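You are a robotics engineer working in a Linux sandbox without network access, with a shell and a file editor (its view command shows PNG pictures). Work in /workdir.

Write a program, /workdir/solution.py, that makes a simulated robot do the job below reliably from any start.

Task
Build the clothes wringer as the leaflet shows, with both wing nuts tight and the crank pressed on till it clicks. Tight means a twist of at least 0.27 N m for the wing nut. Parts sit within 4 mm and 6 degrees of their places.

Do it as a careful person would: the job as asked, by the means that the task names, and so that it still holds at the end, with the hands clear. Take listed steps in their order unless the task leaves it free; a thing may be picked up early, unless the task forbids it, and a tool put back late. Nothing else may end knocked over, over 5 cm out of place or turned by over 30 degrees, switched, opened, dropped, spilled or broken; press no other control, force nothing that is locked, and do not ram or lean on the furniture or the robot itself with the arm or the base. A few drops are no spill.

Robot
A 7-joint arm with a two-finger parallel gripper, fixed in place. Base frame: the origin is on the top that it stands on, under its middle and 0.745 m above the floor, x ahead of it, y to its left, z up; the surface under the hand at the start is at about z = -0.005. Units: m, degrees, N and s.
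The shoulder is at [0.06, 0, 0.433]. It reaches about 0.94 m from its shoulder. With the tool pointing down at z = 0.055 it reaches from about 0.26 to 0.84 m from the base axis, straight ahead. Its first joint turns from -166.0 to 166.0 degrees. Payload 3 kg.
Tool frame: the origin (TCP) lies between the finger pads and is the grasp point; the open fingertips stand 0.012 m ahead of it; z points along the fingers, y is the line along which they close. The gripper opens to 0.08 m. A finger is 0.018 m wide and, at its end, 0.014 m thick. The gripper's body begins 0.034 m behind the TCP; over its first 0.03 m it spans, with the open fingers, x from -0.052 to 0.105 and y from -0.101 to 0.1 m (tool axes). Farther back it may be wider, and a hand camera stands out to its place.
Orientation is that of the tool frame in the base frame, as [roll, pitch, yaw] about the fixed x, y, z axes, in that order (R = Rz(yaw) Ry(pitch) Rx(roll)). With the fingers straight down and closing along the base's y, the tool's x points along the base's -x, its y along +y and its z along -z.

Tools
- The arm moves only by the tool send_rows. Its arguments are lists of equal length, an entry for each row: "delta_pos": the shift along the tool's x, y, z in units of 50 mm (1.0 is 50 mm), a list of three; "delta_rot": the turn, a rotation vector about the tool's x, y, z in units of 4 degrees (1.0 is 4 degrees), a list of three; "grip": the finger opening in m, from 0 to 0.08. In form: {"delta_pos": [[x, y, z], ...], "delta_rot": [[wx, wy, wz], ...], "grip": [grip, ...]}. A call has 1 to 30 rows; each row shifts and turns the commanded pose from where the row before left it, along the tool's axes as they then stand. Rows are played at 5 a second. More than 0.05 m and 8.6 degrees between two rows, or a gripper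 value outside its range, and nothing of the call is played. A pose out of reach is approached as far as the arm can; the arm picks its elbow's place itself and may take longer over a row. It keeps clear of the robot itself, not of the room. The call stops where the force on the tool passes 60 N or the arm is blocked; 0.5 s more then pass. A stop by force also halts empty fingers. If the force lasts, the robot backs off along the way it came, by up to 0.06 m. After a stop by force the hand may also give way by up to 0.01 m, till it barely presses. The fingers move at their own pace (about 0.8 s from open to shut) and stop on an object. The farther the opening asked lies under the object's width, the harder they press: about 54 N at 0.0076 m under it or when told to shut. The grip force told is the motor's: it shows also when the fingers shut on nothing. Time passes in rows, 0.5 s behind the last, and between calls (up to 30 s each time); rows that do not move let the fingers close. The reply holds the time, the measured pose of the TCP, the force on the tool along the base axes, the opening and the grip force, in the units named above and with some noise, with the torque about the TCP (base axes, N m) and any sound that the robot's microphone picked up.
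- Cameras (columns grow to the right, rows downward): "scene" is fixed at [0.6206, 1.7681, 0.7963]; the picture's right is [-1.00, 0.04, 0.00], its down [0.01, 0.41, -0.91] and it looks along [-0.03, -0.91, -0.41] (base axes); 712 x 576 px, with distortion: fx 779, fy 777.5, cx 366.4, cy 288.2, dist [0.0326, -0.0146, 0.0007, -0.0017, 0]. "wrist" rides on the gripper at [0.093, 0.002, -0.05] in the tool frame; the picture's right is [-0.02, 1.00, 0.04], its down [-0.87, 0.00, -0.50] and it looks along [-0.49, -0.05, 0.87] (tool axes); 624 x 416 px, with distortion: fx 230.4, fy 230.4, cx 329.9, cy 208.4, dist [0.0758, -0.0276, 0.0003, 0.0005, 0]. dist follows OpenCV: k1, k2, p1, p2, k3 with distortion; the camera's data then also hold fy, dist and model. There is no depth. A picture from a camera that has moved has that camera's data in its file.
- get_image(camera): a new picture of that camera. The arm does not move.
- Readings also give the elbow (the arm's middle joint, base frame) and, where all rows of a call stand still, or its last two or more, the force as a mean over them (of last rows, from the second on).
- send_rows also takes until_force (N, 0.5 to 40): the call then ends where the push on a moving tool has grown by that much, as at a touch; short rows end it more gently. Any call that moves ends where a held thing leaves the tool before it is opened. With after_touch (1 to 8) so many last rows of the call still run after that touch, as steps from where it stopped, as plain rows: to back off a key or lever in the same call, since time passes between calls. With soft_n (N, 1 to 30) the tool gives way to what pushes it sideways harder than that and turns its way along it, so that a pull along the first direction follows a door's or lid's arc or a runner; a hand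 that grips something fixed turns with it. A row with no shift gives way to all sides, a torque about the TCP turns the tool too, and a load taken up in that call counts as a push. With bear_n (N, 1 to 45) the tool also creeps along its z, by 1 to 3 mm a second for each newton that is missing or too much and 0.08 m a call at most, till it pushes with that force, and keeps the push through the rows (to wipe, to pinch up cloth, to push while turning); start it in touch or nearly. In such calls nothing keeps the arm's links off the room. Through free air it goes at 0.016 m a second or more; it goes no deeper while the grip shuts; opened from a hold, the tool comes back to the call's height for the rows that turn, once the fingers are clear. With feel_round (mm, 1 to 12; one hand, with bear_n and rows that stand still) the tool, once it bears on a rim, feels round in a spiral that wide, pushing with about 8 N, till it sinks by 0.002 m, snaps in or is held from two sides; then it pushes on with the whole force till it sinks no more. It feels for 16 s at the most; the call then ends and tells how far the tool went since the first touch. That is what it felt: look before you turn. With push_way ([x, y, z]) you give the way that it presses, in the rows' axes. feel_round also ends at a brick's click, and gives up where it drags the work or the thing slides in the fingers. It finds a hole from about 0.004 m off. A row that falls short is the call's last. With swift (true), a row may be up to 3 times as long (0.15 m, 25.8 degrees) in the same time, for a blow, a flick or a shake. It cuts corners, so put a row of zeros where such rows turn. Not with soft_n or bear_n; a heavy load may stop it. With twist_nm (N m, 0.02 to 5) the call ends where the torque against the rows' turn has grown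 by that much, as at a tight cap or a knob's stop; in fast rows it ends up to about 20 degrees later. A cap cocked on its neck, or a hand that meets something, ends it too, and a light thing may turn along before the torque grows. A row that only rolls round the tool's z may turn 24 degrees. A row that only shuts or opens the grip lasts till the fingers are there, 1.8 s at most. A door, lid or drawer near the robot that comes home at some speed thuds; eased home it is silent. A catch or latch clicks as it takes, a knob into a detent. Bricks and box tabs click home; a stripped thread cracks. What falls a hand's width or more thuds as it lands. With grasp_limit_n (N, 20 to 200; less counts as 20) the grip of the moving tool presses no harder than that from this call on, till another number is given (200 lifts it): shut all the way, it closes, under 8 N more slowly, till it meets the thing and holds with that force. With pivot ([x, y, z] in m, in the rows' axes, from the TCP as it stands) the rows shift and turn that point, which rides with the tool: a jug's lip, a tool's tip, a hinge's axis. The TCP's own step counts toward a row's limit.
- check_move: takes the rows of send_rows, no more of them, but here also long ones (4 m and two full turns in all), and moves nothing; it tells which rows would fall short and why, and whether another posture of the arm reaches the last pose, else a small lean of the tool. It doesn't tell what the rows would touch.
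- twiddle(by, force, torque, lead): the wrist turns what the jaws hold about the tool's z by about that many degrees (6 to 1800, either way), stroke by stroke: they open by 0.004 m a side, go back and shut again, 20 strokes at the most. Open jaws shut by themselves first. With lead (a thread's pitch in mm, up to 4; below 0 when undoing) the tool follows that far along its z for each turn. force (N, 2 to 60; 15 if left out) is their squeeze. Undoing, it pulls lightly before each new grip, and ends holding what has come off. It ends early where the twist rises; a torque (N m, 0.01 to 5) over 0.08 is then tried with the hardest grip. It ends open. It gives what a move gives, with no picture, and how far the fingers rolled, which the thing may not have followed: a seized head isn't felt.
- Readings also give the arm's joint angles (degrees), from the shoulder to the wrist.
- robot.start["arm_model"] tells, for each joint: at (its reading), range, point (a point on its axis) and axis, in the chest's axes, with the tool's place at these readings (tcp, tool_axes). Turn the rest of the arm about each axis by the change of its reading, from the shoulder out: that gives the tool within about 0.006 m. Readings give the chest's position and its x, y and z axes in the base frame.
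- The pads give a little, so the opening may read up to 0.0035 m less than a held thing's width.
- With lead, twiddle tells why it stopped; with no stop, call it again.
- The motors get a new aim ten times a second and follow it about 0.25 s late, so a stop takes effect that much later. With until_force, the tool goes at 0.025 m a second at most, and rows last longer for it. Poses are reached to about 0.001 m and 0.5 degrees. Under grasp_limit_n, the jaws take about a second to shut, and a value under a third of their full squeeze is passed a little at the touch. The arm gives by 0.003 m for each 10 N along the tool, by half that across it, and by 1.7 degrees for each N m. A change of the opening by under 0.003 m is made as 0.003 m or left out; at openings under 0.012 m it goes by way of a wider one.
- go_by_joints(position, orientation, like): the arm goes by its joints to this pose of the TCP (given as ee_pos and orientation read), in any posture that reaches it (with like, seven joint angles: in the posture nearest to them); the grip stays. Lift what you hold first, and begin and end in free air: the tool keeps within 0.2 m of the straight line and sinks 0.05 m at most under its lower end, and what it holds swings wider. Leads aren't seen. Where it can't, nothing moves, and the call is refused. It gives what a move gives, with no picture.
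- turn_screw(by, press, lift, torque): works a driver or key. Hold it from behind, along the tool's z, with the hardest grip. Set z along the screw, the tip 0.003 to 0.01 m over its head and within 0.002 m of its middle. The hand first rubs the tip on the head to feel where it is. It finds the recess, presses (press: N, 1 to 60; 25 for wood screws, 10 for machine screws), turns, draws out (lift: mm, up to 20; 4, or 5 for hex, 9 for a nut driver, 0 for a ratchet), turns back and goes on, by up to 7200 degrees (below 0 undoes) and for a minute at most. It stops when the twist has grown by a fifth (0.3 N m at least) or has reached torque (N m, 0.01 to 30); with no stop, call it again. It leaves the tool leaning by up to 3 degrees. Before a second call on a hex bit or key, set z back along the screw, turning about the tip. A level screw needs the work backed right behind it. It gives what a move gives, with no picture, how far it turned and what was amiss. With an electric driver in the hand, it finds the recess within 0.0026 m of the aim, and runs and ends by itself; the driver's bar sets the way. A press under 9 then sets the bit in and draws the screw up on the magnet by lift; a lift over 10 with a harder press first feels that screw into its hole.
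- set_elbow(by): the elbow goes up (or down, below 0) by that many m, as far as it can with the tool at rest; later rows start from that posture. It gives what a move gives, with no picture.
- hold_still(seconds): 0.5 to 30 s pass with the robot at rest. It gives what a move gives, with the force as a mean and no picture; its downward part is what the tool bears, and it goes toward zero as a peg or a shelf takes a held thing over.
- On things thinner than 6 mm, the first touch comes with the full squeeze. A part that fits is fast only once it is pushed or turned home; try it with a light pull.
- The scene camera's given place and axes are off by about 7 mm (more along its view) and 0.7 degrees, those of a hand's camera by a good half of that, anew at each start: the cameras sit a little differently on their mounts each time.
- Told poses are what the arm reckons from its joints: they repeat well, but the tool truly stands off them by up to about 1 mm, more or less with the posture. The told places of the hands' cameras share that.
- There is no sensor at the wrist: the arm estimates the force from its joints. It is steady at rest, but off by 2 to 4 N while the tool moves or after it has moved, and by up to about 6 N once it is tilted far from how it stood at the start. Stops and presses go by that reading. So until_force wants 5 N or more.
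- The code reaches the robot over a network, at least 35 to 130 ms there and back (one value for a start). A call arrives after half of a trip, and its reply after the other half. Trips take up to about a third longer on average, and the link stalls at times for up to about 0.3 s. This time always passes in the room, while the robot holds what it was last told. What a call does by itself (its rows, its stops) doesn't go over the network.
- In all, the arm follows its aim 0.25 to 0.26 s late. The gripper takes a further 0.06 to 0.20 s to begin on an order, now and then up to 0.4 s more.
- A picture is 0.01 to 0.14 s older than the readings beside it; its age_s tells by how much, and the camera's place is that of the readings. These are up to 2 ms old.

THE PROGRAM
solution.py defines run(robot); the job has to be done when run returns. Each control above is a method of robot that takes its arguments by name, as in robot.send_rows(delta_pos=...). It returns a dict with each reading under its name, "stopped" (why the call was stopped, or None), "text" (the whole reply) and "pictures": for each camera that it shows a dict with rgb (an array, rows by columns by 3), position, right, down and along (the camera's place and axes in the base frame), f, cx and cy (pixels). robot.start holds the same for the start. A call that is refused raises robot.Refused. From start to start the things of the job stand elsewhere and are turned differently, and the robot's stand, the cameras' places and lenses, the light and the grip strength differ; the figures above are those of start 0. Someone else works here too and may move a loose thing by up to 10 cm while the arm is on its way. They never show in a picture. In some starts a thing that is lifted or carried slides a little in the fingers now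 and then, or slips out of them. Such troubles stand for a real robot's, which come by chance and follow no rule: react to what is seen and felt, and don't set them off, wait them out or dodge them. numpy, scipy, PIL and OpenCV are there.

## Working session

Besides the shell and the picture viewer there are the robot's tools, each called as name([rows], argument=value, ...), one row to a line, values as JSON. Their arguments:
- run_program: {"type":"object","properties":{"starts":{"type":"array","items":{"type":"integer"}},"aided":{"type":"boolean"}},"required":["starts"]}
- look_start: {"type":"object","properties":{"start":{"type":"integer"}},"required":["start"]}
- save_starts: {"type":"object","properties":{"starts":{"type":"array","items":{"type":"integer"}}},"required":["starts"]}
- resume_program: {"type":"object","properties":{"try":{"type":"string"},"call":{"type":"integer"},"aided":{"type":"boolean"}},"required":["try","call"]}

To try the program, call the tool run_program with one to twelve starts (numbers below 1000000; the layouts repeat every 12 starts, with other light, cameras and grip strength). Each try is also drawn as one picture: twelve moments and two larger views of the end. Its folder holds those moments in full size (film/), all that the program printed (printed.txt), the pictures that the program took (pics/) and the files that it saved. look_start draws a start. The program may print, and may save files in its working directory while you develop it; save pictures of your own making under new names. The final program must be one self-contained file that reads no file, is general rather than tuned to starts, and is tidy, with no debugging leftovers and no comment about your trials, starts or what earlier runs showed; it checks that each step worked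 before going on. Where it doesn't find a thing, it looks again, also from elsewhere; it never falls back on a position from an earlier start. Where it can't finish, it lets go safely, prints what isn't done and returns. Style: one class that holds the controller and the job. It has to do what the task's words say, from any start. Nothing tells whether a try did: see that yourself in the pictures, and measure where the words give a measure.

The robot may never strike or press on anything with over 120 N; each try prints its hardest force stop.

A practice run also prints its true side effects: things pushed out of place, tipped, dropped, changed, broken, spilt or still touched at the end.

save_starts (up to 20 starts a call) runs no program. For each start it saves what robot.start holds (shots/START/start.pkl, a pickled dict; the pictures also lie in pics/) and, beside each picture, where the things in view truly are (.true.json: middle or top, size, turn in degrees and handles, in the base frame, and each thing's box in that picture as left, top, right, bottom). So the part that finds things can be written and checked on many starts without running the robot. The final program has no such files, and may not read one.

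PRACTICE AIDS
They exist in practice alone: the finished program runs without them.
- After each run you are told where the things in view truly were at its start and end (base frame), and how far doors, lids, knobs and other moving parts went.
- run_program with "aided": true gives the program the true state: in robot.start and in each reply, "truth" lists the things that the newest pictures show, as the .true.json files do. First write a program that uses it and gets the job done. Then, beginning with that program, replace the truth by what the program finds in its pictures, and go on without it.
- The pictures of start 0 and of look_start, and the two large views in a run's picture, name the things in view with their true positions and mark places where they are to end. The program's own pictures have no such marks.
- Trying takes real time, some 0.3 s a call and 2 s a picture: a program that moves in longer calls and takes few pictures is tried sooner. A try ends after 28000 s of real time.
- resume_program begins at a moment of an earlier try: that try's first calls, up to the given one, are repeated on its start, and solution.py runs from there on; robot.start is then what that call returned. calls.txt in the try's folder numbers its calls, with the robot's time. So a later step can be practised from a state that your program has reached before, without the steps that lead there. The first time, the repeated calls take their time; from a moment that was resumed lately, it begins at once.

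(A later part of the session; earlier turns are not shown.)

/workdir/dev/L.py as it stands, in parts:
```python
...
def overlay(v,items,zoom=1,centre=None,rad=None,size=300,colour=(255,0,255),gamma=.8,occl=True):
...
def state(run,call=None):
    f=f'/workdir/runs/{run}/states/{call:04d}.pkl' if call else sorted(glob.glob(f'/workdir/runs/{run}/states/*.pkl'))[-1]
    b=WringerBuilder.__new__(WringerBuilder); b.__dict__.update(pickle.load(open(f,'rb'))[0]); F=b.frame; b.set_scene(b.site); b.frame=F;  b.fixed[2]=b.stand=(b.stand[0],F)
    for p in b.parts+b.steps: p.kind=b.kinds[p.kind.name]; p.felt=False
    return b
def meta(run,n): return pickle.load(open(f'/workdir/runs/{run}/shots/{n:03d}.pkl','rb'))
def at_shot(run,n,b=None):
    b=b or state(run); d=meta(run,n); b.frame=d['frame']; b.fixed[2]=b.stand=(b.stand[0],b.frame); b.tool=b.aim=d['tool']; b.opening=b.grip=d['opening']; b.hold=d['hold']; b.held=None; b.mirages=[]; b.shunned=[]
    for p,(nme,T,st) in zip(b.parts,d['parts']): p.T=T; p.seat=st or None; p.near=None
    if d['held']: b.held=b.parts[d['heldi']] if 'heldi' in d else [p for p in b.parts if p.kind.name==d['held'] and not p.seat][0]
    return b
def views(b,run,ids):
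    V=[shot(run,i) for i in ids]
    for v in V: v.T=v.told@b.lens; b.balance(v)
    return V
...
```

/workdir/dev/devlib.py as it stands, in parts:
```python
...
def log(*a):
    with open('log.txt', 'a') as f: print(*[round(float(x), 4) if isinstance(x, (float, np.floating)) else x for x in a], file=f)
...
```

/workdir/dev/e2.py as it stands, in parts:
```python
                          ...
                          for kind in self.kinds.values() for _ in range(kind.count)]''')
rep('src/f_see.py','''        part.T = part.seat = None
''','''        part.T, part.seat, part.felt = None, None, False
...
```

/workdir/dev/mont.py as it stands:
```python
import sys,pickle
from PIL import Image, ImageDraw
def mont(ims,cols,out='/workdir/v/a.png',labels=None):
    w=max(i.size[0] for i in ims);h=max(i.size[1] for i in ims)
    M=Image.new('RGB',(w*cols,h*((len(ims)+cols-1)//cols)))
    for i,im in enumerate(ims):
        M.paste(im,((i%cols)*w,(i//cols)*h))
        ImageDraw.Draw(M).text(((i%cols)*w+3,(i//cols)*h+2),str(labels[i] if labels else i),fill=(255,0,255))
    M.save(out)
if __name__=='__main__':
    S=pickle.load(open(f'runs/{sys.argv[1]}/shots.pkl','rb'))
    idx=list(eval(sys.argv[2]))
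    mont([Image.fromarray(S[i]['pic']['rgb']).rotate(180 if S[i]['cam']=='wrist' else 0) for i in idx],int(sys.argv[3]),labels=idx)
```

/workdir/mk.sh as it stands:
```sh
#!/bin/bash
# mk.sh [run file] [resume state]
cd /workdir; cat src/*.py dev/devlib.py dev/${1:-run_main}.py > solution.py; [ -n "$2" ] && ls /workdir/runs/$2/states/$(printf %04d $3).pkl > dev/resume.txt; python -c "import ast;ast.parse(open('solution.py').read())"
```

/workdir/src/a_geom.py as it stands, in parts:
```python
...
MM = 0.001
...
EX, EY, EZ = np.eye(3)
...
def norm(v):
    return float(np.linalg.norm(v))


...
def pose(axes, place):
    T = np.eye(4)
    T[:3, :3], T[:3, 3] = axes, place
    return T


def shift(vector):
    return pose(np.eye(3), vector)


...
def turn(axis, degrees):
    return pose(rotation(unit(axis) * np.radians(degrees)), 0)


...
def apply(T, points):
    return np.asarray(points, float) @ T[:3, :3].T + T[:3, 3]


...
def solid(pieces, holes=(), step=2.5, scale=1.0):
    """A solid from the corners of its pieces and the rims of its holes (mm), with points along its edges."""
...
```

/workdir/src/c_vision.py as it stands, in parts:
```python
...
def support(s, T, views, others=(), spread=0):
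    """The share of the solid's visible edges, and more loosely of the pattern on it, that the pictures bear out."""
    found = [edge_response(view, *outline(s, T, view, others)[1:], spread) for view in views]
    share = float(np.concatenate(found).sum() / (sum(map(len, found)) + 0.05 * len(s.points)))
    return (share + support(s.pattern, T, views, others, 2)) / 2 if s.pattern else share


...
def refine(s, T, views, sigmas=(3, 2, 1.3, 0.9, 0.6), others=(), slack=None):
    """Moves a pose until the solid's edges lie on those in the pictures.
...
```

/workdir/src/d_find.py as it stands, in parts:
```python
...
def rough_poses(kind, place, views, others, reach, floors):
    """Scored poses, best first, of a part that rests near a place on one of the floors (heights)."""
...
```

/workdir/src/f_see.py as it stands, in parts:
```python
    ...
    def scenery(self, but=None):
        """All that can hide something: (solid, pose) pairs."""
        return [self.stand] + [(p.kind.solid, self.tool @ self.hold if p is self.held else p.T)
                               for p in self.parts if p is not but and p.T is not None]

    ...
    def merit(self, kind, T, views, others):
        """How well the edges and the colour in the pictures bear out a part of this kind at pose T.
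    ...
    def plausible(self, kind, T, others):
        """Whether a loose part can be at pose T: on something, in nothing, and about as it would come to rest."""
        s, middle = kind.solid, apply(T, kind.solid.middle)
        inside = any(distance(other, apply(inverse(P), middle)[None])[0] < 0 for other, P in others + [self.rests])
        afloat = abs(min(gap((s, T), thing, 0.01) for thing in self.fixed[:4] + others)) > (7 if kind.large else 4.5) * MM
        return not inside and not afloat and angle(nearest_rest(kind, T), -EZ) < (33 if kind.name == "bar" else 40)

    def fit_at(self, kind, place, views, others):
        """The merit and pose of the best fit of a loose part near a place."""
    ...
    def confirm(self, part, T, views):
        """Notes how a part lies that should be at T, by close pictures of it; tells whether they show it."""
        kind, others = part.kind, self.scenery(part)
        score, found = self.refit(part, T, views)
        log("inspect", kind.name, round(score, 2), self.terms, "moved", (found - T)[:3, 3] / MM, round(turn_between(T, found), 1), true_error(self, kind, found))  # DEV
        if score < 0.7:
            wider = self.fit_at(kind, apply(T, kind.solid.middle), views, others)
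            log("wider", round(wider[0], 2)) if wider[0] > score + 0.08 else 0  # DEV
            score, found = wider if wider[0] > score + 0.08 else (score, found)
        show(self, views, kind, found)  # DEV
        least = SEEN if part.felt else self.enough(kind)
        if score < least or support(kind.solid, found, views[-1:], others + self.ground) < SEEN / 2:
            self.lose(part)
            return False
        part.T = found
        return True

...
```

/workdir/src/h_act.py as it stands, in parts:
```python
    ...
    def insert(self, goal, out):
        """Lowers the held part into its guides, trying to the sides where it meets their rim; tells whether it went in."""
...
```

```bash
cd /workdir && grep -v "^ *[0-9. ]* play\|  play\|travel\|review" runs/039_start46/printed.txt | cut -c1-260 | head -50; cat dev/final_run.py dev/run_main.py; cat dev/ov.sh
```

```text
Traceback (most recent call last):
  File "solution.py", line 2079, in run
    print(b.fit(b.steps[11])); b.withdraw()
          ~~~~~^^^^^^^^^^^^^
  File "solution.py", line 1944, in fit
    self.hunt(seat.kind)
    ~~~~~~~~~^^^^^^^^^^^
  File "solution.py", line 1273, in hunt
    seek(self.look_from([(x + aside[0], y + aside[1], *rest) for x, y, *rest in SURVEY]))
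         ~~~~~~~~~~~~~~^^^^^^^^^^^^^^^^^^^^^^^^^^^^^^^^^^^^^^^^^^^^^^^^^^^^^^^^^^^^^^^^^
  File "solution.py", line 1067, in look_from
  File "solution.py", line 979, in picture
    picture = self.robot.get_image(camera="wrist")["pictures"]["wrist"]
              ~~~~~~~~~~~~~~~~~~~~^^^^^^^^^^^^^^^^
  File "solution.py", line 2041, in call
    if self.calls - _LAST[0] > _LAST[1]: _LAST[0] = 10**9; raise RuntimeError('step cap')
                                                           ^^^^^^^^^^^^^^^^^^^^^^^^^^^^^^
RuntimeError: step cap


def run(robot):
    builder = WringerBuilder(robot)
    for stage in (builder.build, builder.withdraw):
        try:
            stage()
        except Exception as error:
            print(f"Stopped by {error!r}")
    builder.report()
def run(robot):
    b, label = restore(robot)
    try:
        if label is None:
            b.survey()
            log('missing', [p.kind.name for p in b.parts if p.T is None])
        for n, seat in enumerate(b.steps):
            if not seat.done:
                checkpoint(b, n)
                seat.done = b.fit(seat)
                if not seat.done: print('FAILED', n, seat.kind.name); break
        checkpoint(b, 18)
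        b.withdraw()
    except Exception:
        log(traceback.format_exc()); print(traceback.format_exc()[-500:])
#!/bin/bash
# ov.sh RUNNUMBER : one line of events per start
for d in $(ls -d /workdir/runs/$1_start* | sort -V); do echo -n "${d##*_start}: "; grep -E "CHECK|LOST|ASKEW|SHORT|INJECT|SLID|DROP|FAILED|MOVED|NOT SEATED|REPLAN|NO PLAN|NO WAY|missing \['|EXAMINE|TIGHT F|PINCH|Error|crack|Refused" $d/log.txt | sed 's/== CHECK \([0-9]*\) call \([0-9]*\) real \([0-9]*\).*/[\1@\2]/; s/^plan \([a-z]*\).*PINCH/pinch-\1/; s/ASKEW \([a-z]*\).*/ASKEW-\1/; s/SHORT.*/SHORT/; s/DROPPED \([a-z]*\).*/DROP-\1/; s/REPLAN \(.\)[a-z]* \(.\)[a-z]* \(.\).*/R\1\2\3/; s/TAKE FAILED/TF/' | tr '\n' ' ' | python -c "
import sys,re
t=sys.stdin.read()
print(re.sub(r'\[\d+@\d+\] (?=\[\d)','',t)[:${2:-700}])"; done
```

```bash
cd /workdir && grep -v "  play\|travel\|review" runs/039_start46/log.txt | cut -c1-260 | head -50; ls runs/039_start46 runs/039_start46/* | head -60
```

```text
resumed 11 249 [0.3231, 0.4272, 0.0453] [0.4633, 0.1723, 0.197]
  shot 1 call 252 real 6 cpu 1 sim 520.3
  shot 2 call 254 real 10 cpu 1 sim 523.9
  shot 3 call 256 real 13 cpu 1 sim 527.4
EXAMINE washer 3
inspect washer 0.39 (0.21, 0.63, 0.33) moved [-2.5 -1.3 -4.3] 2.6 TRUE[-1.9 -0.8 -4.9] tilt 90
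plan washer moves 1 cost 7.2 at [382.1 -86.9   3.1] up [ 0. -0.  1.] l3 h86 > l0 h180 drop 5 w21 G[ 0.  0. 11.] 
  shot 4 call 258 real 21 cpu 4 sim 533.8
  shot 5 call 260 real 23 cpu 4 sim 535.3
inspect washer 0.18 (0.12, 0.38, 0.14) moved [-1.  -0.2  4.3] 2.6 TRUE[-1.3  0.1 -0.7] tilt 90
LOST washer
  shot 6 call 262 real 26 cpu 4 sim 537.6
  shot 7 call 264 real 29 cpu 4 sim 541.5
  shot 8 call 266 real 33 cpu 4 sim 545.0
  shot 9 call 268 real 36 cpu 4 sim 548.5
SEEK washer 4 [(np.float64(0.4), array([137.9, -12.4,  -0.5])), (np.float64(0.32), array([ 243.9, -127.5,   10.1])), (np.float64(0.22), array([382.3, -87. ,  10.1]))]
  shot 10 call 270 real 46 cpu 8 sim 556.8
  shot 11 call 272 real 49 cpu 9 sim 559.1
  shot 12 call 274 real 52 cpu 9 sim 562.4
  shot 13 call 276 real 55 cpu 9 sim 565.3
  shot 14 call 278 real 59 cpu 9 sim 569.4
  shot 15 call 280 real 62 cpu 9 sim 572.1
  shot 16 call 282 real 64 cpu 9 sim 574.4
  shot 17 call 284 real 67 cpu 9 sim 576.7
  shot 18 call 286 real 70 cpu 9 sim 580.8
  shot 19 call 288 real 73 cpu 9 sim 583.1
  shot 20 call 290 real 75 cpu 9 sim 585.4
  shot 21 call 292 real 78 cpu 9 sim 588.9
  shot 22 call 294 real 81 cpu 9 sim 591.2
SEEK washer 13 [(np.float64(0.42), array([-283.3, -109.1,    9.8])), (np.float64(0.37), array([-209.8, -110.1,    9.9])), (np.float64(0.36), array([-247.6, -117.7,   11.9]))]
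  shot 23 call 296 real 96 cpu 15 sim 602.9
  shot 24 call 298 real 99 cpu 15 sim 606.4
  shot 25 call 300 real 102 cpu 15 sim 609.9
EXAMINE washer 3
inspect washer 0.35 (0.29, 0.38, 0.13) moved [0. 0. 0.] 0.0 TRUE[-385.2  -90.8 -140.7] tilt 0
LOST washer
NO PLAN washer
  shot 26 call 302 real 104 cpu 16 sim 611.5
  shot 27 call 304 real 107 cpu 16 sim 615.1
  shot 28 call 306 real 110 cpu 16 sim 618.7
  shot 29 call 308 real 114 cpu 16 sim 622.6
SEEK washer 4 [(np.float64(0.33), array([-379. ,  118.3,    2.3])), (np.float64(0.19), array([-284.6, -110.2,    9.8]))]
  shot 30 call 310 real 124 cpu 20 sim 631.2
  shot 31 call 312 real 126 cpu 20 sim 633.5
  shot 32 call 314 real 130 cpu 20 sim 636.8
  shot 33 call 316 real 132 cpu 20 sim 639.7
  shot 34 call 318 real 136 cpu 20 sim 643.8
  shot 35 call 320 real 139 cpu 20 sim 646.5
  shot 36 call 322 real 141 cpu 20 sim 648.8
  shot 37 call 324 real 143 cpu 21 sim 651.0
runs/039_start46/calls.txt
runs/039_start46/film.png
runs/039_start46/log.txt
runs/039_start46/printed.txt
runs/039_start46/solution.py

runs/039_start46:
calls.txt
film
film.png
log.txt
pics
printed.txt
shots
solution.py
tiles

runs/039_start46/film:
00_513s.png
01_542s.png
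02_542s.png
03_572s.png
04_603s.png
05_603s.png
06_637s.png
07_637s.png
08_681s.png
09_723s.png
10_723s.png
11_757s.png

runs/039_start46/pics:
301_wrist.json
301_wrist.png
303_wrist.json
303_wrist.png
305_wrist.json
305_wrist.png
307_wrist.json
307_wrist.png
309_wrist.json
309_wrist.png
311_wrist.json
311_wrist.png
314_wrist.json
314_wrist.png
316_wrist.json
316_wrist.png
318_wrist.json
318_wrist.png
320_wrist.json
320_wrist.png
322_wrist.json
322_wrist.png
324_wrist.json
324_wrist.png
326_wrist.json
326_wrist.png
328_wrist.json
328_wrist.png
```

```bash
cd /workdir && cat dev/L.py && cat dev/devlib.py && ls runs/039_start46/shots | head
```

```text
import sys,pickle,glob,json,time,os
sys.path.insert(0,'/workdir/dev')
from mont import mont, Image
for _f in sorted(glob.glob('/workdir/src/*.py')): exec(compile(open(_f).read(),_f,'exec')) if not os.path.basename(_f)[0] in 'efghijk' else None
exec(compile(''.join(open(_f).read() for _f in sorted(glob.glob('/workdir/src/[e-k]_*.py'))),'cls','exec'))
np.set_printoptions(precision=2,suppress=True,linewidth=220)
def log(*a): print(*a)
def shot(run,n):
    d=pickle.load(open(f'/workdir/runs/{run}/shots/{n:03d}.pkl','rb')); p=d['pic']; p['rgb']=cv2.imdecode(p['rgb'],1)
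    v=make_view(p); v.tool=v.told@inverse(d['mount']); v.T=v.told@d['lens']; v.opening=d['opening']; v.mount=d['mount']; v.id=n; v.q=d['q']; v.lens=d['lens']
    return v
def shots(run): return [shot(run,i+1) for i in range(len(glob.glob(f'/workdir/runs/{run}/shots/*.pkl')))]
def truth(k):
    return json.load(open(glob.glob(f'/workdir/shots/{k}/pics/*scene.true.json')[0]))
def overlay(v,items,zoom=1,centre=None,rad=None,size=300,colour=(255,0,255),gamma=.8,occl=True):
    if centre is None:
        h,w=v.rgb.shape[:2]; M=np.array([[-zoom,0,(w-1)*zoom],[0,-zoom,(h-1)*zoom]],float); sz=(int(w*zoom),int(h*zoom))
    else:
        uv=project(v,centre); r=rad*v.f/max(.02,(centre-v.T[:3,3])@v.T[:3,2]); z=size/(2*r); M=np.array([[-z,0,size/2+uv[0]*z],[0,-z,size/2+uv[1]*z]]); sz=(size,size)
    im=cv2.warpAffine(v.rgb,M,sz,flags=cv2.INTER_CUBIC); im=(255*(im/255.)**gamma).astype(np.uint8)
    for i,(s,T) in enumerate(items):
        _,px,n=outline(s,T,v,[o for j,o in enumerate(items) if j!=i] if occl else ())
        for p,q in zip(px@M[:,:2].T+M[:,2],n):
            t=np.array([-q[1],q[0]])*1.0; cv2.line(im,tuple(((p-t)*16).astype(int)),tuple(((p+t)*16).astype(int)),colour,1,cv2.LINE_AA,4)
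    return Image.fromarray(im)
def load7(k):
    V=shots(f'007_start{k}'); F,sc,lens=pickle.load(open('/workdir/dev/cal007.pkl','rb'))[k]
    for v in V: v.T=v.told@lens; v.lens=lens
    return V,F,sc
K7=[0,1,3,4,5,6,7,8,9,10,11]

def ortho(V,F,z,x0=-560,x1=560,y0=-300,y1=260,res=1.25,ticks=True):
    X,Y=np.meshgrid(np.arange(x0,x1,res),np.arange(y1,y0,-res)); P=apply(F,np.stack([X,Y,np.full_like(X,z)],-1)*MM); A=[]
    for v in V:
        px=project(v,P); a=sample(v.rgb,px).astype(np.float32); d=P-v.T[:3,3]; a[~in_sight(v,px)|(np.linalg.norm(d,axis=-1)>-2*d[...,2])]=np.nan; A.append(a)
    A=np.sort(np.array(A),0); n=(~np.isnan(A)).sum(0); im=np.nan_to_num(np.take_along_axis(A,(np.maximum(n-1,0)//2)[None],0)[0]).astype(np.uint8).copy()
    if ticks:
      for x in range(-500,600,100):
        for y in range(-300,500,100): cv2.drawMarker(im,(int((x-x0)/res),int((y1-y)/res)),(255,0,0),0,6)
    return Image.fromarray(im)
def fitdims(build,P,free,inst,sigmas=(3,2,1.5,1,.7,.6,.6),posew=.3,step=2):
    for sg in sigmas:
        pc,ho=build(Record(**P)); c0=np.vstack(pc+[h for h,_ in ho]); D=[]
        for k in free:
            a,b=build(Record(**{**P,k:P[k]+.01})); D.append((np.vstack(a+[h for h,_ in b])-c0)/.01*MM)
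        n=len(free)+6*len(inst); Js=[];Pl=[];Tr=[]
        for i,o in enumerate(inst):
            s=o.s=solid(pc,ho,step=step,scale=o.scale); f,g,sh=s.src; o.mid=apply(o.T,s.middle)
            for v in o.views:
                seen=outline(s,o.T,v,getattr(o,'others',()))
                if not len(seen[0]): continue
                idx=v.index[v.kept]; e=edge_terms(v,*seen,sg); J=np.zeros((len(idx),n))
                for k,d in enumerate(D): J[:,k]=(((d[f]*(1-sh)+d[g]*sh)[idx]@o.T[:3,:3].T*o.scale)*e.gain).sum(1)
                b=len(free)+6*i; J[:,b:b+3]=e.gain*MM; J[:,b+3:b+6]=np.cross(e.points-o.mid,e.gain)*.01
                Js.append(J);Pl.append(e.place);Tr.append(e.trust)
        J=np.vstack(Js);Pl=np.vstack(Pl);Tr=np.vstack(Tr);x=np.zeros(n)
        reg=np.ones(n)*posew; reg[:len(free)]=max(1,20*(sg-1)**2)
        for it in range(6):
            w,r=match_steps(Pl,Tr,J@x,sg); x=np.linalg.solve((J.T*w)@J+np.diag(reg),J.T@(w*r))
        for k,name in enumerate(free): P[name]=P[name]+float(x[k])
        for i,o in enumerate(inst):
            b=len(free)+6*i; o.T=shift(x[b:b+3]*MM)@about(o.mid,pose(rotation(x[b+3:b+6]*.01),0))@o.T
    print('w',w.mean().round(3),'rms',np.sqrt((w*(r-J@x)**2).sum()/w.sum()).round(3),{k:round(P[k],2) for k in free})
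    for o in inst: o.s=solid(*build(Record(**P)),step=step,scale=o.scale)
    return P

NM={'drip pan':'pan','top bar':'bar','feed shelf':'shelf','bearing fork':'fork','pressure block':'block','cloth guide':'guide'}
def nm(t): return NM.get(t['name'],t['name'].split()[-1] if 'roller' not in t['name'] else t['name'])
def builder7(k):
    V,F,sc=load7(k); b=WringerBuilder(Record(start=pickle.load(open(f'/workdir/runs/007_start{k}/info.pkl','rb'))['start'])); b.scale,b.lens=sc,V[0].lens; b.set_scene(F); b.steps=b.seats()
    for v in V: b.balance(v)
    return b,V
def why(b,T,opening,things):
    a=b.posture(T); r=[]
    if not np.isfinite(b.strain(T)): r.append(f'arm(b{a.bend:.0f},s{a.spare/MM:.0f})')
    names=['table','board','frame','rests','robot','back']+[next(p.kind.name for p in b.parts if p.T is t[1]) for t in things[6:]]
    for n,piece,least in zip('PFF',b.hand(T,opening),(2.5,.4,.4)):
        for m,t in zip(names,things):
            g=gap(piece,t,.005)/MM
            if g<least: r.append(f'{n}:{m}{g:.1f}')
    return ','.join(r[:3]) or 'OK'
def whypick(b,p,most=10):
    R=[]
    for g in p.kind.grasps:
        for T in lookalikes(p.kind,p.T):
            H=T@g.G; l=angle(H[:3,2],-EZ)
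            if l<60 and (abs(H[2,1])<.3 or p.kind.name in('bar','block','crank')): R.append(f'w{g.width/MM:.0f}l{l*np.sign(H[2,0]):.0f} '+why(b,H,g.width+.006,b.obstacles(p)))
    print(p.kind.name,apply(inverse(b.frame),p.T[:3,3])/MM,'down',-p.T[2,:3],' | '.join(sorted(R,key=len)[:most]))
def state(run,call=None):
    f=f'/workdir/runs/{run}/states/{call:04d}.pkl' if call else sorted(glob.glob(f'/workdir/runs/{run}/states/*.pkl'))[-1]
    b=WringerBuilder.__new__(WringerBuilder); b.__dict__.update(pickle.load(open(f,'rb'))[0]); F=b.frame; b.set_scene(b.site); b.frame=F;  b.fixed[2]=b.stand=(b.stand[0],F)
    for p in b.parts+b.steps: p.kind=b.kinds[p.kind.name]; p.felt=False
    return b
def meta(run,n): return pickle.load(open(f'/workdir/runs/{run}/shots/{n:03d}.pkl','rb'))
def at_shot(run,n,b=None):
    b=b or state(run); d=meta(run,n); b.frame=d['frame']; b.fixed[2]=b.stand=(b.stand[0],b.frame); b.tool=b.aim=d['tool']; b.opening=b.grip=d['opening']; b.hold=d['hold']; b.held=None; b.mirages=[]; b.shunned=[]
    for p,(nme,T,st) in zip(b.parts,d['parts']): p.T=T; p.seat=st or None; p.near=None
    if d['held']: b.held=b.parts[d['heldi']] if 'heldi' in d else [p for p in b.parts if p.kind.name==d['held'] and not p.seat][0]
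    return b
def views(b,run,ids):
    V=[shot(run,i) for i in ids]
    for v in V: v.T=v.told@b.lens; b.balance(v)
    return V
def first(run): return state(run,int(sorted(os.listdir(f'/workdir/runs/{run}/states'))[0][:4]))
def nsurvey(run): return open(f'/workdir/runs/{run}/log.txt').read().split('== CHECK')[0].count('  shot')
exec('def describe'+open('/workdir/dev/devlib.py').read().split('def describe')[1].split('def show')[0])


import pickle, time, os, json, traceback, glob
np.set_printoptions(precision=1, suppress=True, linewidth=250)
_T0 = time.time()
_N = [0]
_LAST = [10**9, 0]
_TILES = []
_B = [None]
_INJECT = [0]
_RNG = [None]
_NM = {'drip pan': 'pan', 'top bar': 'bar', 'feed shelf': 'shelf', 'bearing fork': 'fork', 'pressure block': 'block', 'cloth guide': 'guide', 'coil spring': 'spring', 'steel washer': 'washer', 'wringer crank': 'crank'}
def log(*a):
    with open('log.txt', 'a') as f: print(*[round(float(x), 4) if isinstance(x, (float, np.floating)) else x for x in a], file=f)
def keep_shot(picture, b):
    os.makedirs('shots', exist_ok=True); _N[0] += 1
    p = dict(picture); p['rgb'] = cv2.imencode('.png', p['rgb'])[1]
    pickle.dump(dict(pic=p, tool=b.tool, opening=b.opening, q=b.joints, lens=b.lens, mount=b.mount, frame=b.frame, site=b.site, scale=b.scale, truth=b.robot.truth,
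                     parts=[(q.kind.name, q.T, bool(q.seat)) for q in b.parts], held=b.held and b.held.kind.name, hold=b.hold), open(f'shots/{_N[0]:03d}.pkl', 'wb'))
    log('  shot', _N[0], 'call', b.robot.calls, 'real', round(time.time() - _T0), 'cpu', round(time.process_time()), 'sim', b.reply['time'])
    return _N[0]
def true_error(b, kind, T):
    """estimate minus truth, frame axes"""
    c = apply(T, kind.solid.middle)
    found = [(norm(c - t['centre']), t) for t in b.robot.truth or [] if _NM.get(t['name'], t['name']) == kind.name]
    if not found: return ''
    t = min(found, key=lambda f: f[0])[1]
    return f"TRUE{(c - t['centre']) @ b.frame[:3, :3] / MM} tilt {t.get('tilt')}"
def describe(b, q):
    def d(T): return f"l{angle(T[:3, 2], -EZ):.0f} h{(b.lean_and_heading(T)[1] - np.degrees(np.arctan2(b.frame[1, 0], b.frame[0, 0]))) % 360:.0f}"
    return f"moves {q.moves} cost {q.cost:.1f} at {apply(inverse(b.frame), q.T[:3, 3]) / MM} up {q.T[2, :3]} {d(q.T @ q.grasp.G)} > {d(q.goal.T @ q.grasp.H)} drop {q.goal.drop / MM:.0f} w{q.grasp.width / MM:.0f} G{q.grasp.G[:3, 3] / MM} {'' if q.grasp.firm else 'PINCH'}"
def show(b, views, kind, T, size=240):
    for v in views:
        c = apply(T, kind.solid.middle); uv = project(v, c); r = min(230, (kind.solid.radius * 1.1 + .014) * v.f / max(.02, (c - v.T[:3, 3]) @ v.T[:3, 2])); z = size / (2 * r)
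        uv = np.clip(uv, 0, [624, 416]); M = np.array([[-z, 0, size / 2 + uv[0] * z], [0, -z, size / 2 + uv[1] * z]])
        im = (255 * (cv2.warpAffine(v.rgb, M, (size, size), flags=cv2.INTER_CUBIC) / 255.) ** .8).astype(np.uint8)
        for p in outline(kind.solid, T, v, [b.stand])[1] @ M[:, :2].T + M[:, 2]: cv2.circle(im, tuple((p * 16).astype(int)), 8, (255, 0, 255), -1, cv2.LINE_AA, 4)
        cv2.putText(im, f'{v.id}', (2, 12), 0, .45, (255, 255, 0), 1); os.makedirs('tiles', exist_ok=True); _TILES.append(0)
        cv2.imwrite(f'tiles/{len(_TILES):03d}_{v.id:03d}.png', im[..., ::-1])
WringerBuilder.where = lambda self: (apply(inverse(self.frame), self.tool[:3, 3]) / MM).round(1) if getattr(self, 'frame', None) is not None else self.tool[:3, 3]
class Counted:
    def __init__(self, robot): self.inner, self.calls, self.truth, self.start, self.Refused = robot, 0, None, robot.start, robot.Refused
    def __getattr__(self, name):
        def call(**k):
            if self.calls - _LAST[0] > _LAST[1]: _LAST[0] = 10**9; raise RuntimeError('step cap')
            b = _B[0]; drop = False
            if _INJECT[0] and name == 'send_rows' and b and b.held and set(k) == {'delta_pos', 'delta_rot', 'grip'} and np.abs(k['delta_pos']).max() > 0.3:
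                if not hasattr(b.held, 'fate'): b.held.fate = _RNG[0].uniform(0.04, 0.4) if _RNG[0].random() < _INJECT[0] else 1e9
                way = np.cumsum(np.linalg.norm(k['delta_pos'], axis=1) * 0.05)
                if way[-1] > b.held.fate:
                    n = int(np.argmax(way > b.held.fate)) + 1; drop = True; b.held.fate = 1e9
                    k = {a: list(v[:n]) for a, v in k.items()}; k['grip'][-1] = min(0.08, b.opening + 0.012)
                else: b.held.fate -= way[-1]
            self.calls += 1; r = getattr(self.inner, name)(**k)
            if drop:
                self.calls += 1; r = dict(self.inner.send_rows(delta_pos=[[0, 0, 0]] * 4, delta_rot=[[0, 0, 0]] * 4, grip=k['grip'][-1:] * 2 + [0, 0])); r['stopped'] = 'left the tool'
                log('INJECT', (apply(inverse(b.frame), r['ee_pos']) / MM).astype(int).tolist())
            if r.get('truth'): self.truth = r['truth']['things'] if isinstance(r['truth'], dict) else r['truth']
            extra = [l for l in r['text'].split('\n') if 'sound' in l.lower() or 'hear' in l.lower()]
            if extra: log('SOUND', self.calls, extra)
            return r
        return call
def checkpoint(b, label):
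    _B[0] = b; _RNG[0] = _RNG[0] or np.random.default_rng(int(abs(b.site[0, 3]) * 1e6))
    os.makedirs('states', exist_ok=True); r, b.robot = b.robot, None; _LAST[:] = r.calls, 330 if label in (12, 13) else 220
    keep = {k: b.__dict__.pop(k) for k in ('survey',) if k in b.__dict__}
    pickle.dump((b.__dict__, r.calls, label), open(f'states/{r.calls:04d}.pkl', 'wb')); b.robot = r; b.__dict__.update(keep)
    log('== CHECK', label, 'call', r.calls, 'real', round(time.time() - _T0), 'cpu', round(time.process_time()), 'sim', b.reply['time'])
def restore(robot):
    """The builder, fresh or as it was at the resumed moment."""
    robot = Counted(robot)
    if robot.start.get('time', 1) == 0: return WringerBuilder(robot), None
    state, robot.calls, label = pickle.load(open(open('/workdir/dev/resume.txt').read().strip(), 'rb'))
    b = WringerBuilder.__new__(WringerBuilder); b.__dict__.update(state); b.robot = robot; F = b.frame; b.set_scene(b.site); b.frame = F; b.fixed[2] = b.stand = (b.stand[0], F)
    for p in b.parts + b.steps: p.kind = b.kinds[p.kind.name]
    for p in b.parts: p.felt = False
    log('resumed', label, robot.calls, robot.start.get('ee_pos'), b.tool[:3, 3].tolist())
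    return b, label
001.pkl
002.pkl
003.pkl
004.pkl
005.pkl
006.pkl
007.pkl
008.pkl
009.pkl
010.pkl
```

```bash
cd /workdir && cat dev/mont.py && python - <<'E'
import sys,glob
sys.path.insert(0,'dev')
from mont import *
mont([Image.open(f) for f in sorted(glob.glob('runs/039_start46/tiles/*.png'))[:5]],5)
E
```

```text
import sys,pickle
from PIL import Image, ImageDraw
def mont(ims,cols,out='/workdir/v/a.png',labels=None):
    w=max(i.size[0] for i in ims);h=max(i.size[1] for i in ims)
    M=Image.new('RGB',(w*cols,h*((len(ims)+cols-1)//cols)))
    for i,im in enumerate(ims):
        M.paste(im,((i%cols)*w,(i//cols)*h))
        ImageDraw.Draw(M).text(((i%cols)*w+3,(i//cols)*h+2),str(labels[i] if labels else i),fill=(255,0,255))
    M.save(out)
if __name__=='__main__':
    S=pickle.load(open(f'runs/{sys.argv[1]}/shots.pkl','rb'))
    idx=list(eval(sys.argv[2]))
    mont([Image.fromarray(S[i]['pic']['rgb']).rotate(180 if S[i]['cam']=='wrist' else 0) for i in idx],int(sys.argv[3]),labels=idx)
```

View /workdir/v/a.png

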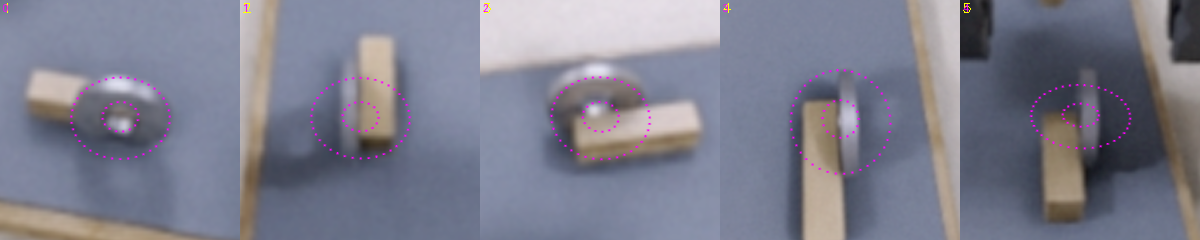

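```bash
cd /workdir && cat > dev/e1.py <<'E'
exec(open('/workdir/dev/L.py').read())
b=state('031_start46',249); run='039_start46'
b=at_shot(run,1,b)
k=b.kinds['washer']; k.rests=k.falls
p=[p for p in b.parts if p.kind is k and not p.seat][0]
d=meta(run,3); t=[t for t in d['truth'] if 'washer' in t['name']]; print(t)
c=np.array(min(t,key=lambda t:norm(np.array(t['centre'])-p.T[:3,3]))['centre'])
others=b.scenery(p)
for ids in ([1,2,3],[4,5],[6,7,8,9]):
    V=views(b,run,ids)
    m,T=b.fit_at(k,c,V,others); print(ids,'fit_at',m,None if T is None else (T[2,:3],(apply(T,k.solid.middle)-c)/MM))
    T0=shift(c)@pose(b.site[:3,:3],0)@turn(EY,90)@shift(-k.solid.middle)
    T=refine(k.solid,T0,V,(2,1.3,.9,.6),others+b.ground)
    print(' edge',b.merit(k,T,V,others),b.terms,[round(support(k.solid,T,[v],others+b.ground),2) for v in V],T[2,:3],(apply(T,k.solid.middle)-c)/MM,b.plausible(k,T,others))
    R=rough_poses(k,c,V[:4],others,.009,np.arange(7)*4.7*MM+b.floors[0]); print([(round(s,2),round(T[2,2],1)) for s,T in R[:6]])
    if ids[0]==1: ims=[]
    ims+=[overlay(v,[(k.solid,T)],centre=c,rad=.022,size=200) for v in V]
mont(ims,5)
E
python dev/e1.py
```

```text
[{'name': 'steel washer', 'centre': [0.32, 0.424, 0.013], 'size': [0.021, 0.021, 0.003], 'yaw': -137.0, 'tilt': 90, 'foot_top_z': [-0.001, 0.026]}, {'name': 'steel washer', 'centre': [0.462, 0.172, 0.154], 'size': [0.021, 0.021, 0.003], 'yaw': -117.0, 'tilt': 0, 'foot_top_z': [0.152, 0.155]}]
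[1, 2, 3] fit_at 0.3933918341181857 (array([-1., -0.,  0.]), array([0.32, 0.12, 0.41]))
 edge 0.4416969502433633 (0.34, 0.76, 0.35) [0.3, 0.55, 0.34] [-1.   -0.09 -0.01] [ 0.64  0.09 -0.36] True
[(np.float64(0.62), np.float64(0.0)), (np.float64(0.58), np.float64(0.0)), (np.float64(0.55), np.float64(0.0)), (np.float64(0.51), np.float64(0.0)), (np.float64(0.47), np.float64(1.0)), (np.float64(0.46), np.float64(0.0))]
[4, 5] fit_at 0.0 (array([-0.98, -0.2 ,  0.  ]), array([5.27, 4.43, 8.4 ]))
 edge 0.0 () [0.51, 0.42] [-1.   -0.01  0.07] [-2.22 -0.95  0.57] True
[(np.float64(0.8), np.float64(0.0)), (np.float64(0.64), np.float64(0.0)), (np.float64(0.54), np.float64(0.0)), (np.float64(0.43), np.float64(0.0)), (np.float64(0.41), np.float64(0.0)), (np.float64(0.4), np.float64(0.0))]
[6, 7, 8, 9] fit_at 0.3641088983921801 (array([-0.99,  0.11,  0.  ]), array([0.73, 0.56, 0.51]))
 edge 0.373440715431268 (0.28, 0.76, 0.41) [0.48, 0.27, 0.37, 0.26] [-0.97 -0.22 -0.04] [ 1.21  0.09 -0.89] True
[(np.float64(0.63), np.float64(0.0)), (np.float64(0.57), np.float64(0.0)), (np.float64(0.57), np.float64(0.0)), (np.float64(0.52), np.float64(0.0)), (np.float64(0.48), np.float64(0.0)), (np.float64(0.45), np.float64(1.0))]
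```

View /workdir/v/a.png

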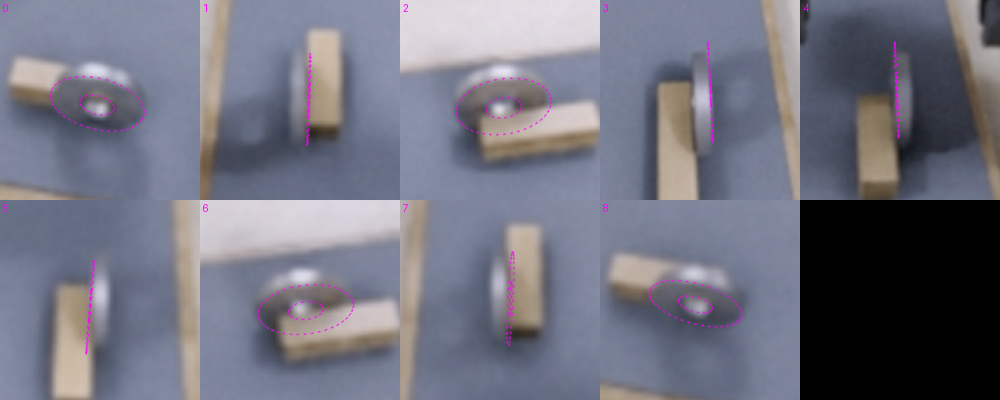

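```bash
cd /workdir && cat dev/ed.py && python - <<'E'
import sys; sys.path.insert(0,'dev')
from ed import *
s=open('src/f_see.py').read()
s=s.replace('''            log("wider", round(wider[0], 2)) if wider[0] > score + 0.08 else 0  # DEV
            score, found = wider if wider[0] > score + 0.08 else (score, found)
''','''            if wider[0] > score + (-0.05 if part.felt else 0.08):
                log("wider", round(wider[0], 2))  # DEV
                score, found = wider
''')
s=s.replace("            if wider[0] > score + (-0.05 if part.felt else 0.08):","            if wider[0] > (0.85 * score if part.felt else score + 0.08):")
open('src/f_see.py','w').write(s)
E
grep -n "wider" src/f_see.py; ./mk.sh run_x 031_start46 249
```

```text
def sub(p,a,b,new):
    p='/workdir/'+p; s=open(p).read(); i=s.index(a); j=s.index(b,i) if b else len(s); open(p,'w').write(s[:i]+new+s[j:])
def rep(p,*pairs):
    p='/workdir/'+p; s=open(p).read()
    for a,b in zip(pairs[::2],pairs[1::2]):
        assert a in s,(p,a); s=s.replace(a,b)
    open(p,'w').write(s)
249:            wider = self.fit_at(kind, apply(T, kind.solid.middle), views, others)
250:            if wider[0] > (0.85 * score if part.felt else score + 0.08):
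251:                log("wider", round(wider[0], 2))  # DEV
252:                score, found = wider
```

resume_program(try="031_start46", call=259, aided=true)

```text
start 46: the program crashed; ended at 797 s after 128 calls; force stops 0; side effects: none; picture: runs/040_start46/film.png
truly, at the start (base frame, m): drip pan middle [0.685, 0.152, 0.014], turned -45.0 degrees; drive roller middle [0.748, -0.071, 0.026], turned -47.0 degrees; top roller middle [0.69, -0.021, 0.026], turned -47.0 degrees; top bar middle [0.834, -0.203, 0.019], turned 168.0 degrees; feed shelf middle [0.54, 0.324, 0.015], turned -47.0 degrees; bearing fork middle [0.465, 0.44, 0.033], turned 76.0 degrees; pressure block middle [0.37, 0.404, 0.015], turned -70.0 degrees; coil spring middle [0.148, 0.377, 0.004], turned 17.0 degrees; cloth guide middle [0.423, 0.387, 0.014], turned 53.0 degrees; steel washer middle [0.324, 0.424, 0.012], turned -55.0 degrees; bearing fork middle [0.211, 0.285, 0.033], turned -50.0 degrees; pressure block middle [0.317, 0.301, 0.015], turned -151.0 degrees; coil spring middle [0.243, 0.468, 0.004], turned -148.0 degrees; cloth guide middle [0.402, 0.321, 0.014], turned 97.0 degrees; steel washer middle [0.38, 0.473, 0.012], turned 153.0 degrees; wringer crank middle [0.487, 0.253, 0.012], turned 60.0 degrees
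truly, at the end (base frame, m): drip pan middle [0.516, 0.084, 0.025], turned -47.0 degrees; drive roller middle [0.51, 0.09, 0.062], turned 43.0 degrees; top roller middle [0.516, 0.084, 0.099], turned 42.0 degrees; top bar middle [0.517, 0.084, 0.155], turned -47.0 degrees; feed shelf middle [0.541, 0.324, 0.015], turned -47.0 degrees; bearing fork middle [0.447, 0.159, 0.075], turned -47.0 degrees; cloth guide middle [0.423, 0.387, 0.014], turned 53.0 degrees; steel washer middle [0.432, 0.437, 0.013], turned 89.0 degrees; bearing fork middle [0.586, 0.008, 0.075], turned -47.0 degrees; pressure block middle [0.586, 0.008, 0.117], turned 133.0 degrees; cloth guide middle [0.402, 0.321, 0.014], turned 97.0 degrees; wringer crank middle [0.487, 0.253, 0.012], turned 60.0 degrees; wing nut middle [0.454, 0.336, 0.01], turned -44.0 degrees; wing nut middle [0.234, 0.222, 0.001], turned -175.0 degrees; grey work board middle [0.562, 0.125, 0.008], turned 133.0 degrees; wringer frame middle [0.527, 0.093, 0.086], turned 133.0 degrees
Traceback (most recent call last):
  File "solution.py", line 2080, in run
    print(b.fit(b.steps[11])); b.withdraw()
          ~~~~~^^^^^^^^^^^^^
  File "solution.py", line 1949, in fit
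    self.examine(part)
    ~~~~~~~~~~~~^^^^^^
  File "solution.py", line 1252, in examine
    views = self.look_round(middle, 150 if part.kind.large else 80, 3)
  File "solution.py", line 1196, in look_round
    return [self.picture() for T in stances if self.travel(T)]
            ~~~~~~~~~~~~^^
  File "solution.py", line 979, in picture
    picture = self.robot.get_image(camera="wrist")["pictures"]["wrist"]
              ~~~~~~~~~~~~~~~~~~~~^^^^^^^^^^^^^^^^
  File "solution.py", line 2042, in call
    if self.calls - _LAST[0] > _LAST[1]: _LAST[0] = 10**9; raise RuntimeError('step cap')
                                                           ^^^^^^^^^^^^^^^^^^^^^^^^^^^^^^
RuntimeError: step cap
```

```bash
cd /workdir && grep -v "  play\|travel\|review" runs/040_start46/log.txt | sed 's/^  shot \([0-9]*\).*/s\1/' | cut -c1-230 | tr '\n' '|' | sed 's/|\([a-zA-Z][a-zA-Z]\)/\n\1/g' | head -50
```

```text
resumed 11 249 [0.3231, 0.4272, 0.0453] [0.4633, 0.1723, 0.197]|s1|s2|s3
EXAMINE washer 3
inspect washer 0.39 (0.2, 0.62, 0.34) moved [-2.4 -1.4 -4.7] 1.4 TRUE[-2.  -0.7 -5.4] tilt 90
wider 0.45|s4|s5|s6
EXAMINE washer 3
inspect washer 0.42 (0.3, 0.76, 0.33) moved [ 0.1 -0.1  1. ] 2.2 TRUE[ 0.1 -0.4  0.5] tilt 90
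wider 0.41
plan washer moves 1 cost 2.8 at [382.6 -86.5  10.1] up [-0.9 -0.5  0. ] l0 h17 > l0 h287 drop 0 w21 G[-5.1 -1.   6.3] PINCH|s7|s8
inspect washer 0.48 (0.37, 0.56, 0.13) moved [ 0.3 -0.6  0. ] 2.5 TRUE[-0.5 -0.2  0.5] tilt 90
wider 0.47|s9|s10|s11
EXAMINE washer 3
inspect washer 0.4 (0.3, 0.76, 0.35) moved [-0.2  0.2 -0. ] 0.4 TRUE[-0.2 -0.2  0.5] tilt 90
wider 0.42
plan washer moves 1 cost 3.0 at [382.  -86.5   9.4] up [-1.  -0.1  0. ] l0 h32 > l0 h257 drop 0 w19 G[-5.2  2.3  5.6] PINCH|s12|s13
inspect washer 0.39 (0.32, 0.45, 0.17) moved [ 0.1 -0.   0.7] 0.5 TRUE[-0.4 -0.4  0.5] tilt 90
wider 0.38|s14|s15|s16
EXAMINE washer 3
inspect washer 0.4 (0.29, 0.77, 0.34) moved [-0.3 -0.1 -0. ] 1.1 TRUE[-0.3 -0.2  0.5] tilt 90
wider 0.44
plan washer moves 1 cost 3.1 at [381.9 -86.6   9.3] up [-1.  -0.1 -0. ] l0 h32 > l0 h257 drop 0 w19 G[-5.3  2.4  5.6] PINCH|s17|s18
inspect washer 0.4 (0.32, 0.49, 0.2) moved [0.  0.1 0.8] 1.1 TRUE[-0.5 -0.6  0.5] tilt 90
wider 0.36
took washer width 18.9 10.3 [ 4.4 -0.6 -0.3] 27.1
ASKEW washer 0.0027 0.0103|s19|s20|s21|s22
SEEK washer 4 [(np.float64(0.5), array([ 314.7, -182.2,    9.9])), (np.float64(0.4), array([ 370.5, -172.3,   10. ])), (np.float64(0.4), array([370.7, -95.2,  10. ]))]|s23|s24|s25
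EXAMINE washer 3
inspect washer 0.5 (0.35, 0.76, 0.15) moved [-0.2  0.1 -0. ] 0.7 TRUE[ 0.7 -0.2  0.4] tilt 90
plan washer moves 1 cost 0.5 at [ 314.9 -182.1    9.9] up [-1.  0.  0.] l0 h317 > l0 h47 drop 0 w20 G[-5.   0.   1.5] PINCH|s26|s27
inspect washer 0.48 (0.34, 0.58, 0.14) moved [-0.3  3.9 -4.3] 2.3 TRUE[ 3.7 -2.6 -4. ] tilt 90|s28|s29|s30
EXAMINE washer 3
inspect washer 0.54 (0.28, 0.79, 0.14) moved [ 0.3 -3.9  4.3] 2.6 TRUE[ 0.6 -0.1  0.4] tilt 90
plan washer moves 1 cost 0.5 at [ 314.8 -182.1    9.9] up [-1.  0. -0.] l0 h317 > l0 h47 drop 0 w20 G[-5.   0.   1.5] PINCH|s31|s32
inspect washer 0.45 (0.35, 0.56, 0.15) moved [-0.3 -0.3  0. ] 0.7 TRUE[0.6 0.3 0.4] tilt 90
took washer width 19.6 17.3 [-0.4  0.3 -0.3] 27.8|s33|s34|s35
EXAMINE washer 3
inspect washer 0.61 (0.39, 0.69, 0.2) moved [-0.6  0.5 -1.6] 0.2 TRUE[ 0.9 -0.2 -1.1] tilt 90
plan washer moves 1 cost 0.7 at [ 317.4 -179.7    8.4] up [-1.  0. -0.] l0 h317 > l0 h47 drop 0 w13 G[-5.   0.   1.5] PINCH|s36|s37
inspect washer 0.56 (0.38, 0.86, 0.15) moved [-0.3 -0.7  1.6] 1.5 TRUE[0.6 0.5 0.4] tilt 90
took washer width 13.0 2.7 [-0.1 -0.4  0.6] 29.5
TAKE FAILED|s38|s39|s40
EXAMINE washer 3
inspect washer 0.28 (0.14, 0.72, 0.17) moved [ 0. -3.  0.] 13.6 TRUE[-1.9  1.7  0.4] tilt 90
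wider 0.57|s41|s42|s43
EXAMINE washer 3
inspect washer 0.57 (0.4, 0.82, 0.18) moved [ 0.1 -0.2  0. ] 0.1 TRUE[ 0.7 -0.1  0.5] tilt 90
wider 0.57
plan washer moves 1 cost 0.5 at [ 319.2 -176.3   10. ] up [-1. -0.  0.] l0 h47 > l0 h47 drop 0 w21 G[-5.  -0.1  1.5] PINCH|s44|s45
inspect washer 0.51 (0.42, 0.45, 0.14) moved [-3.9  0.3 -4. ] 0.9 TRUE[ 3.5  2.6 -3.6] tilt 90
wider 0.43|s46|s47|s48
EXAMINE washer 3
```

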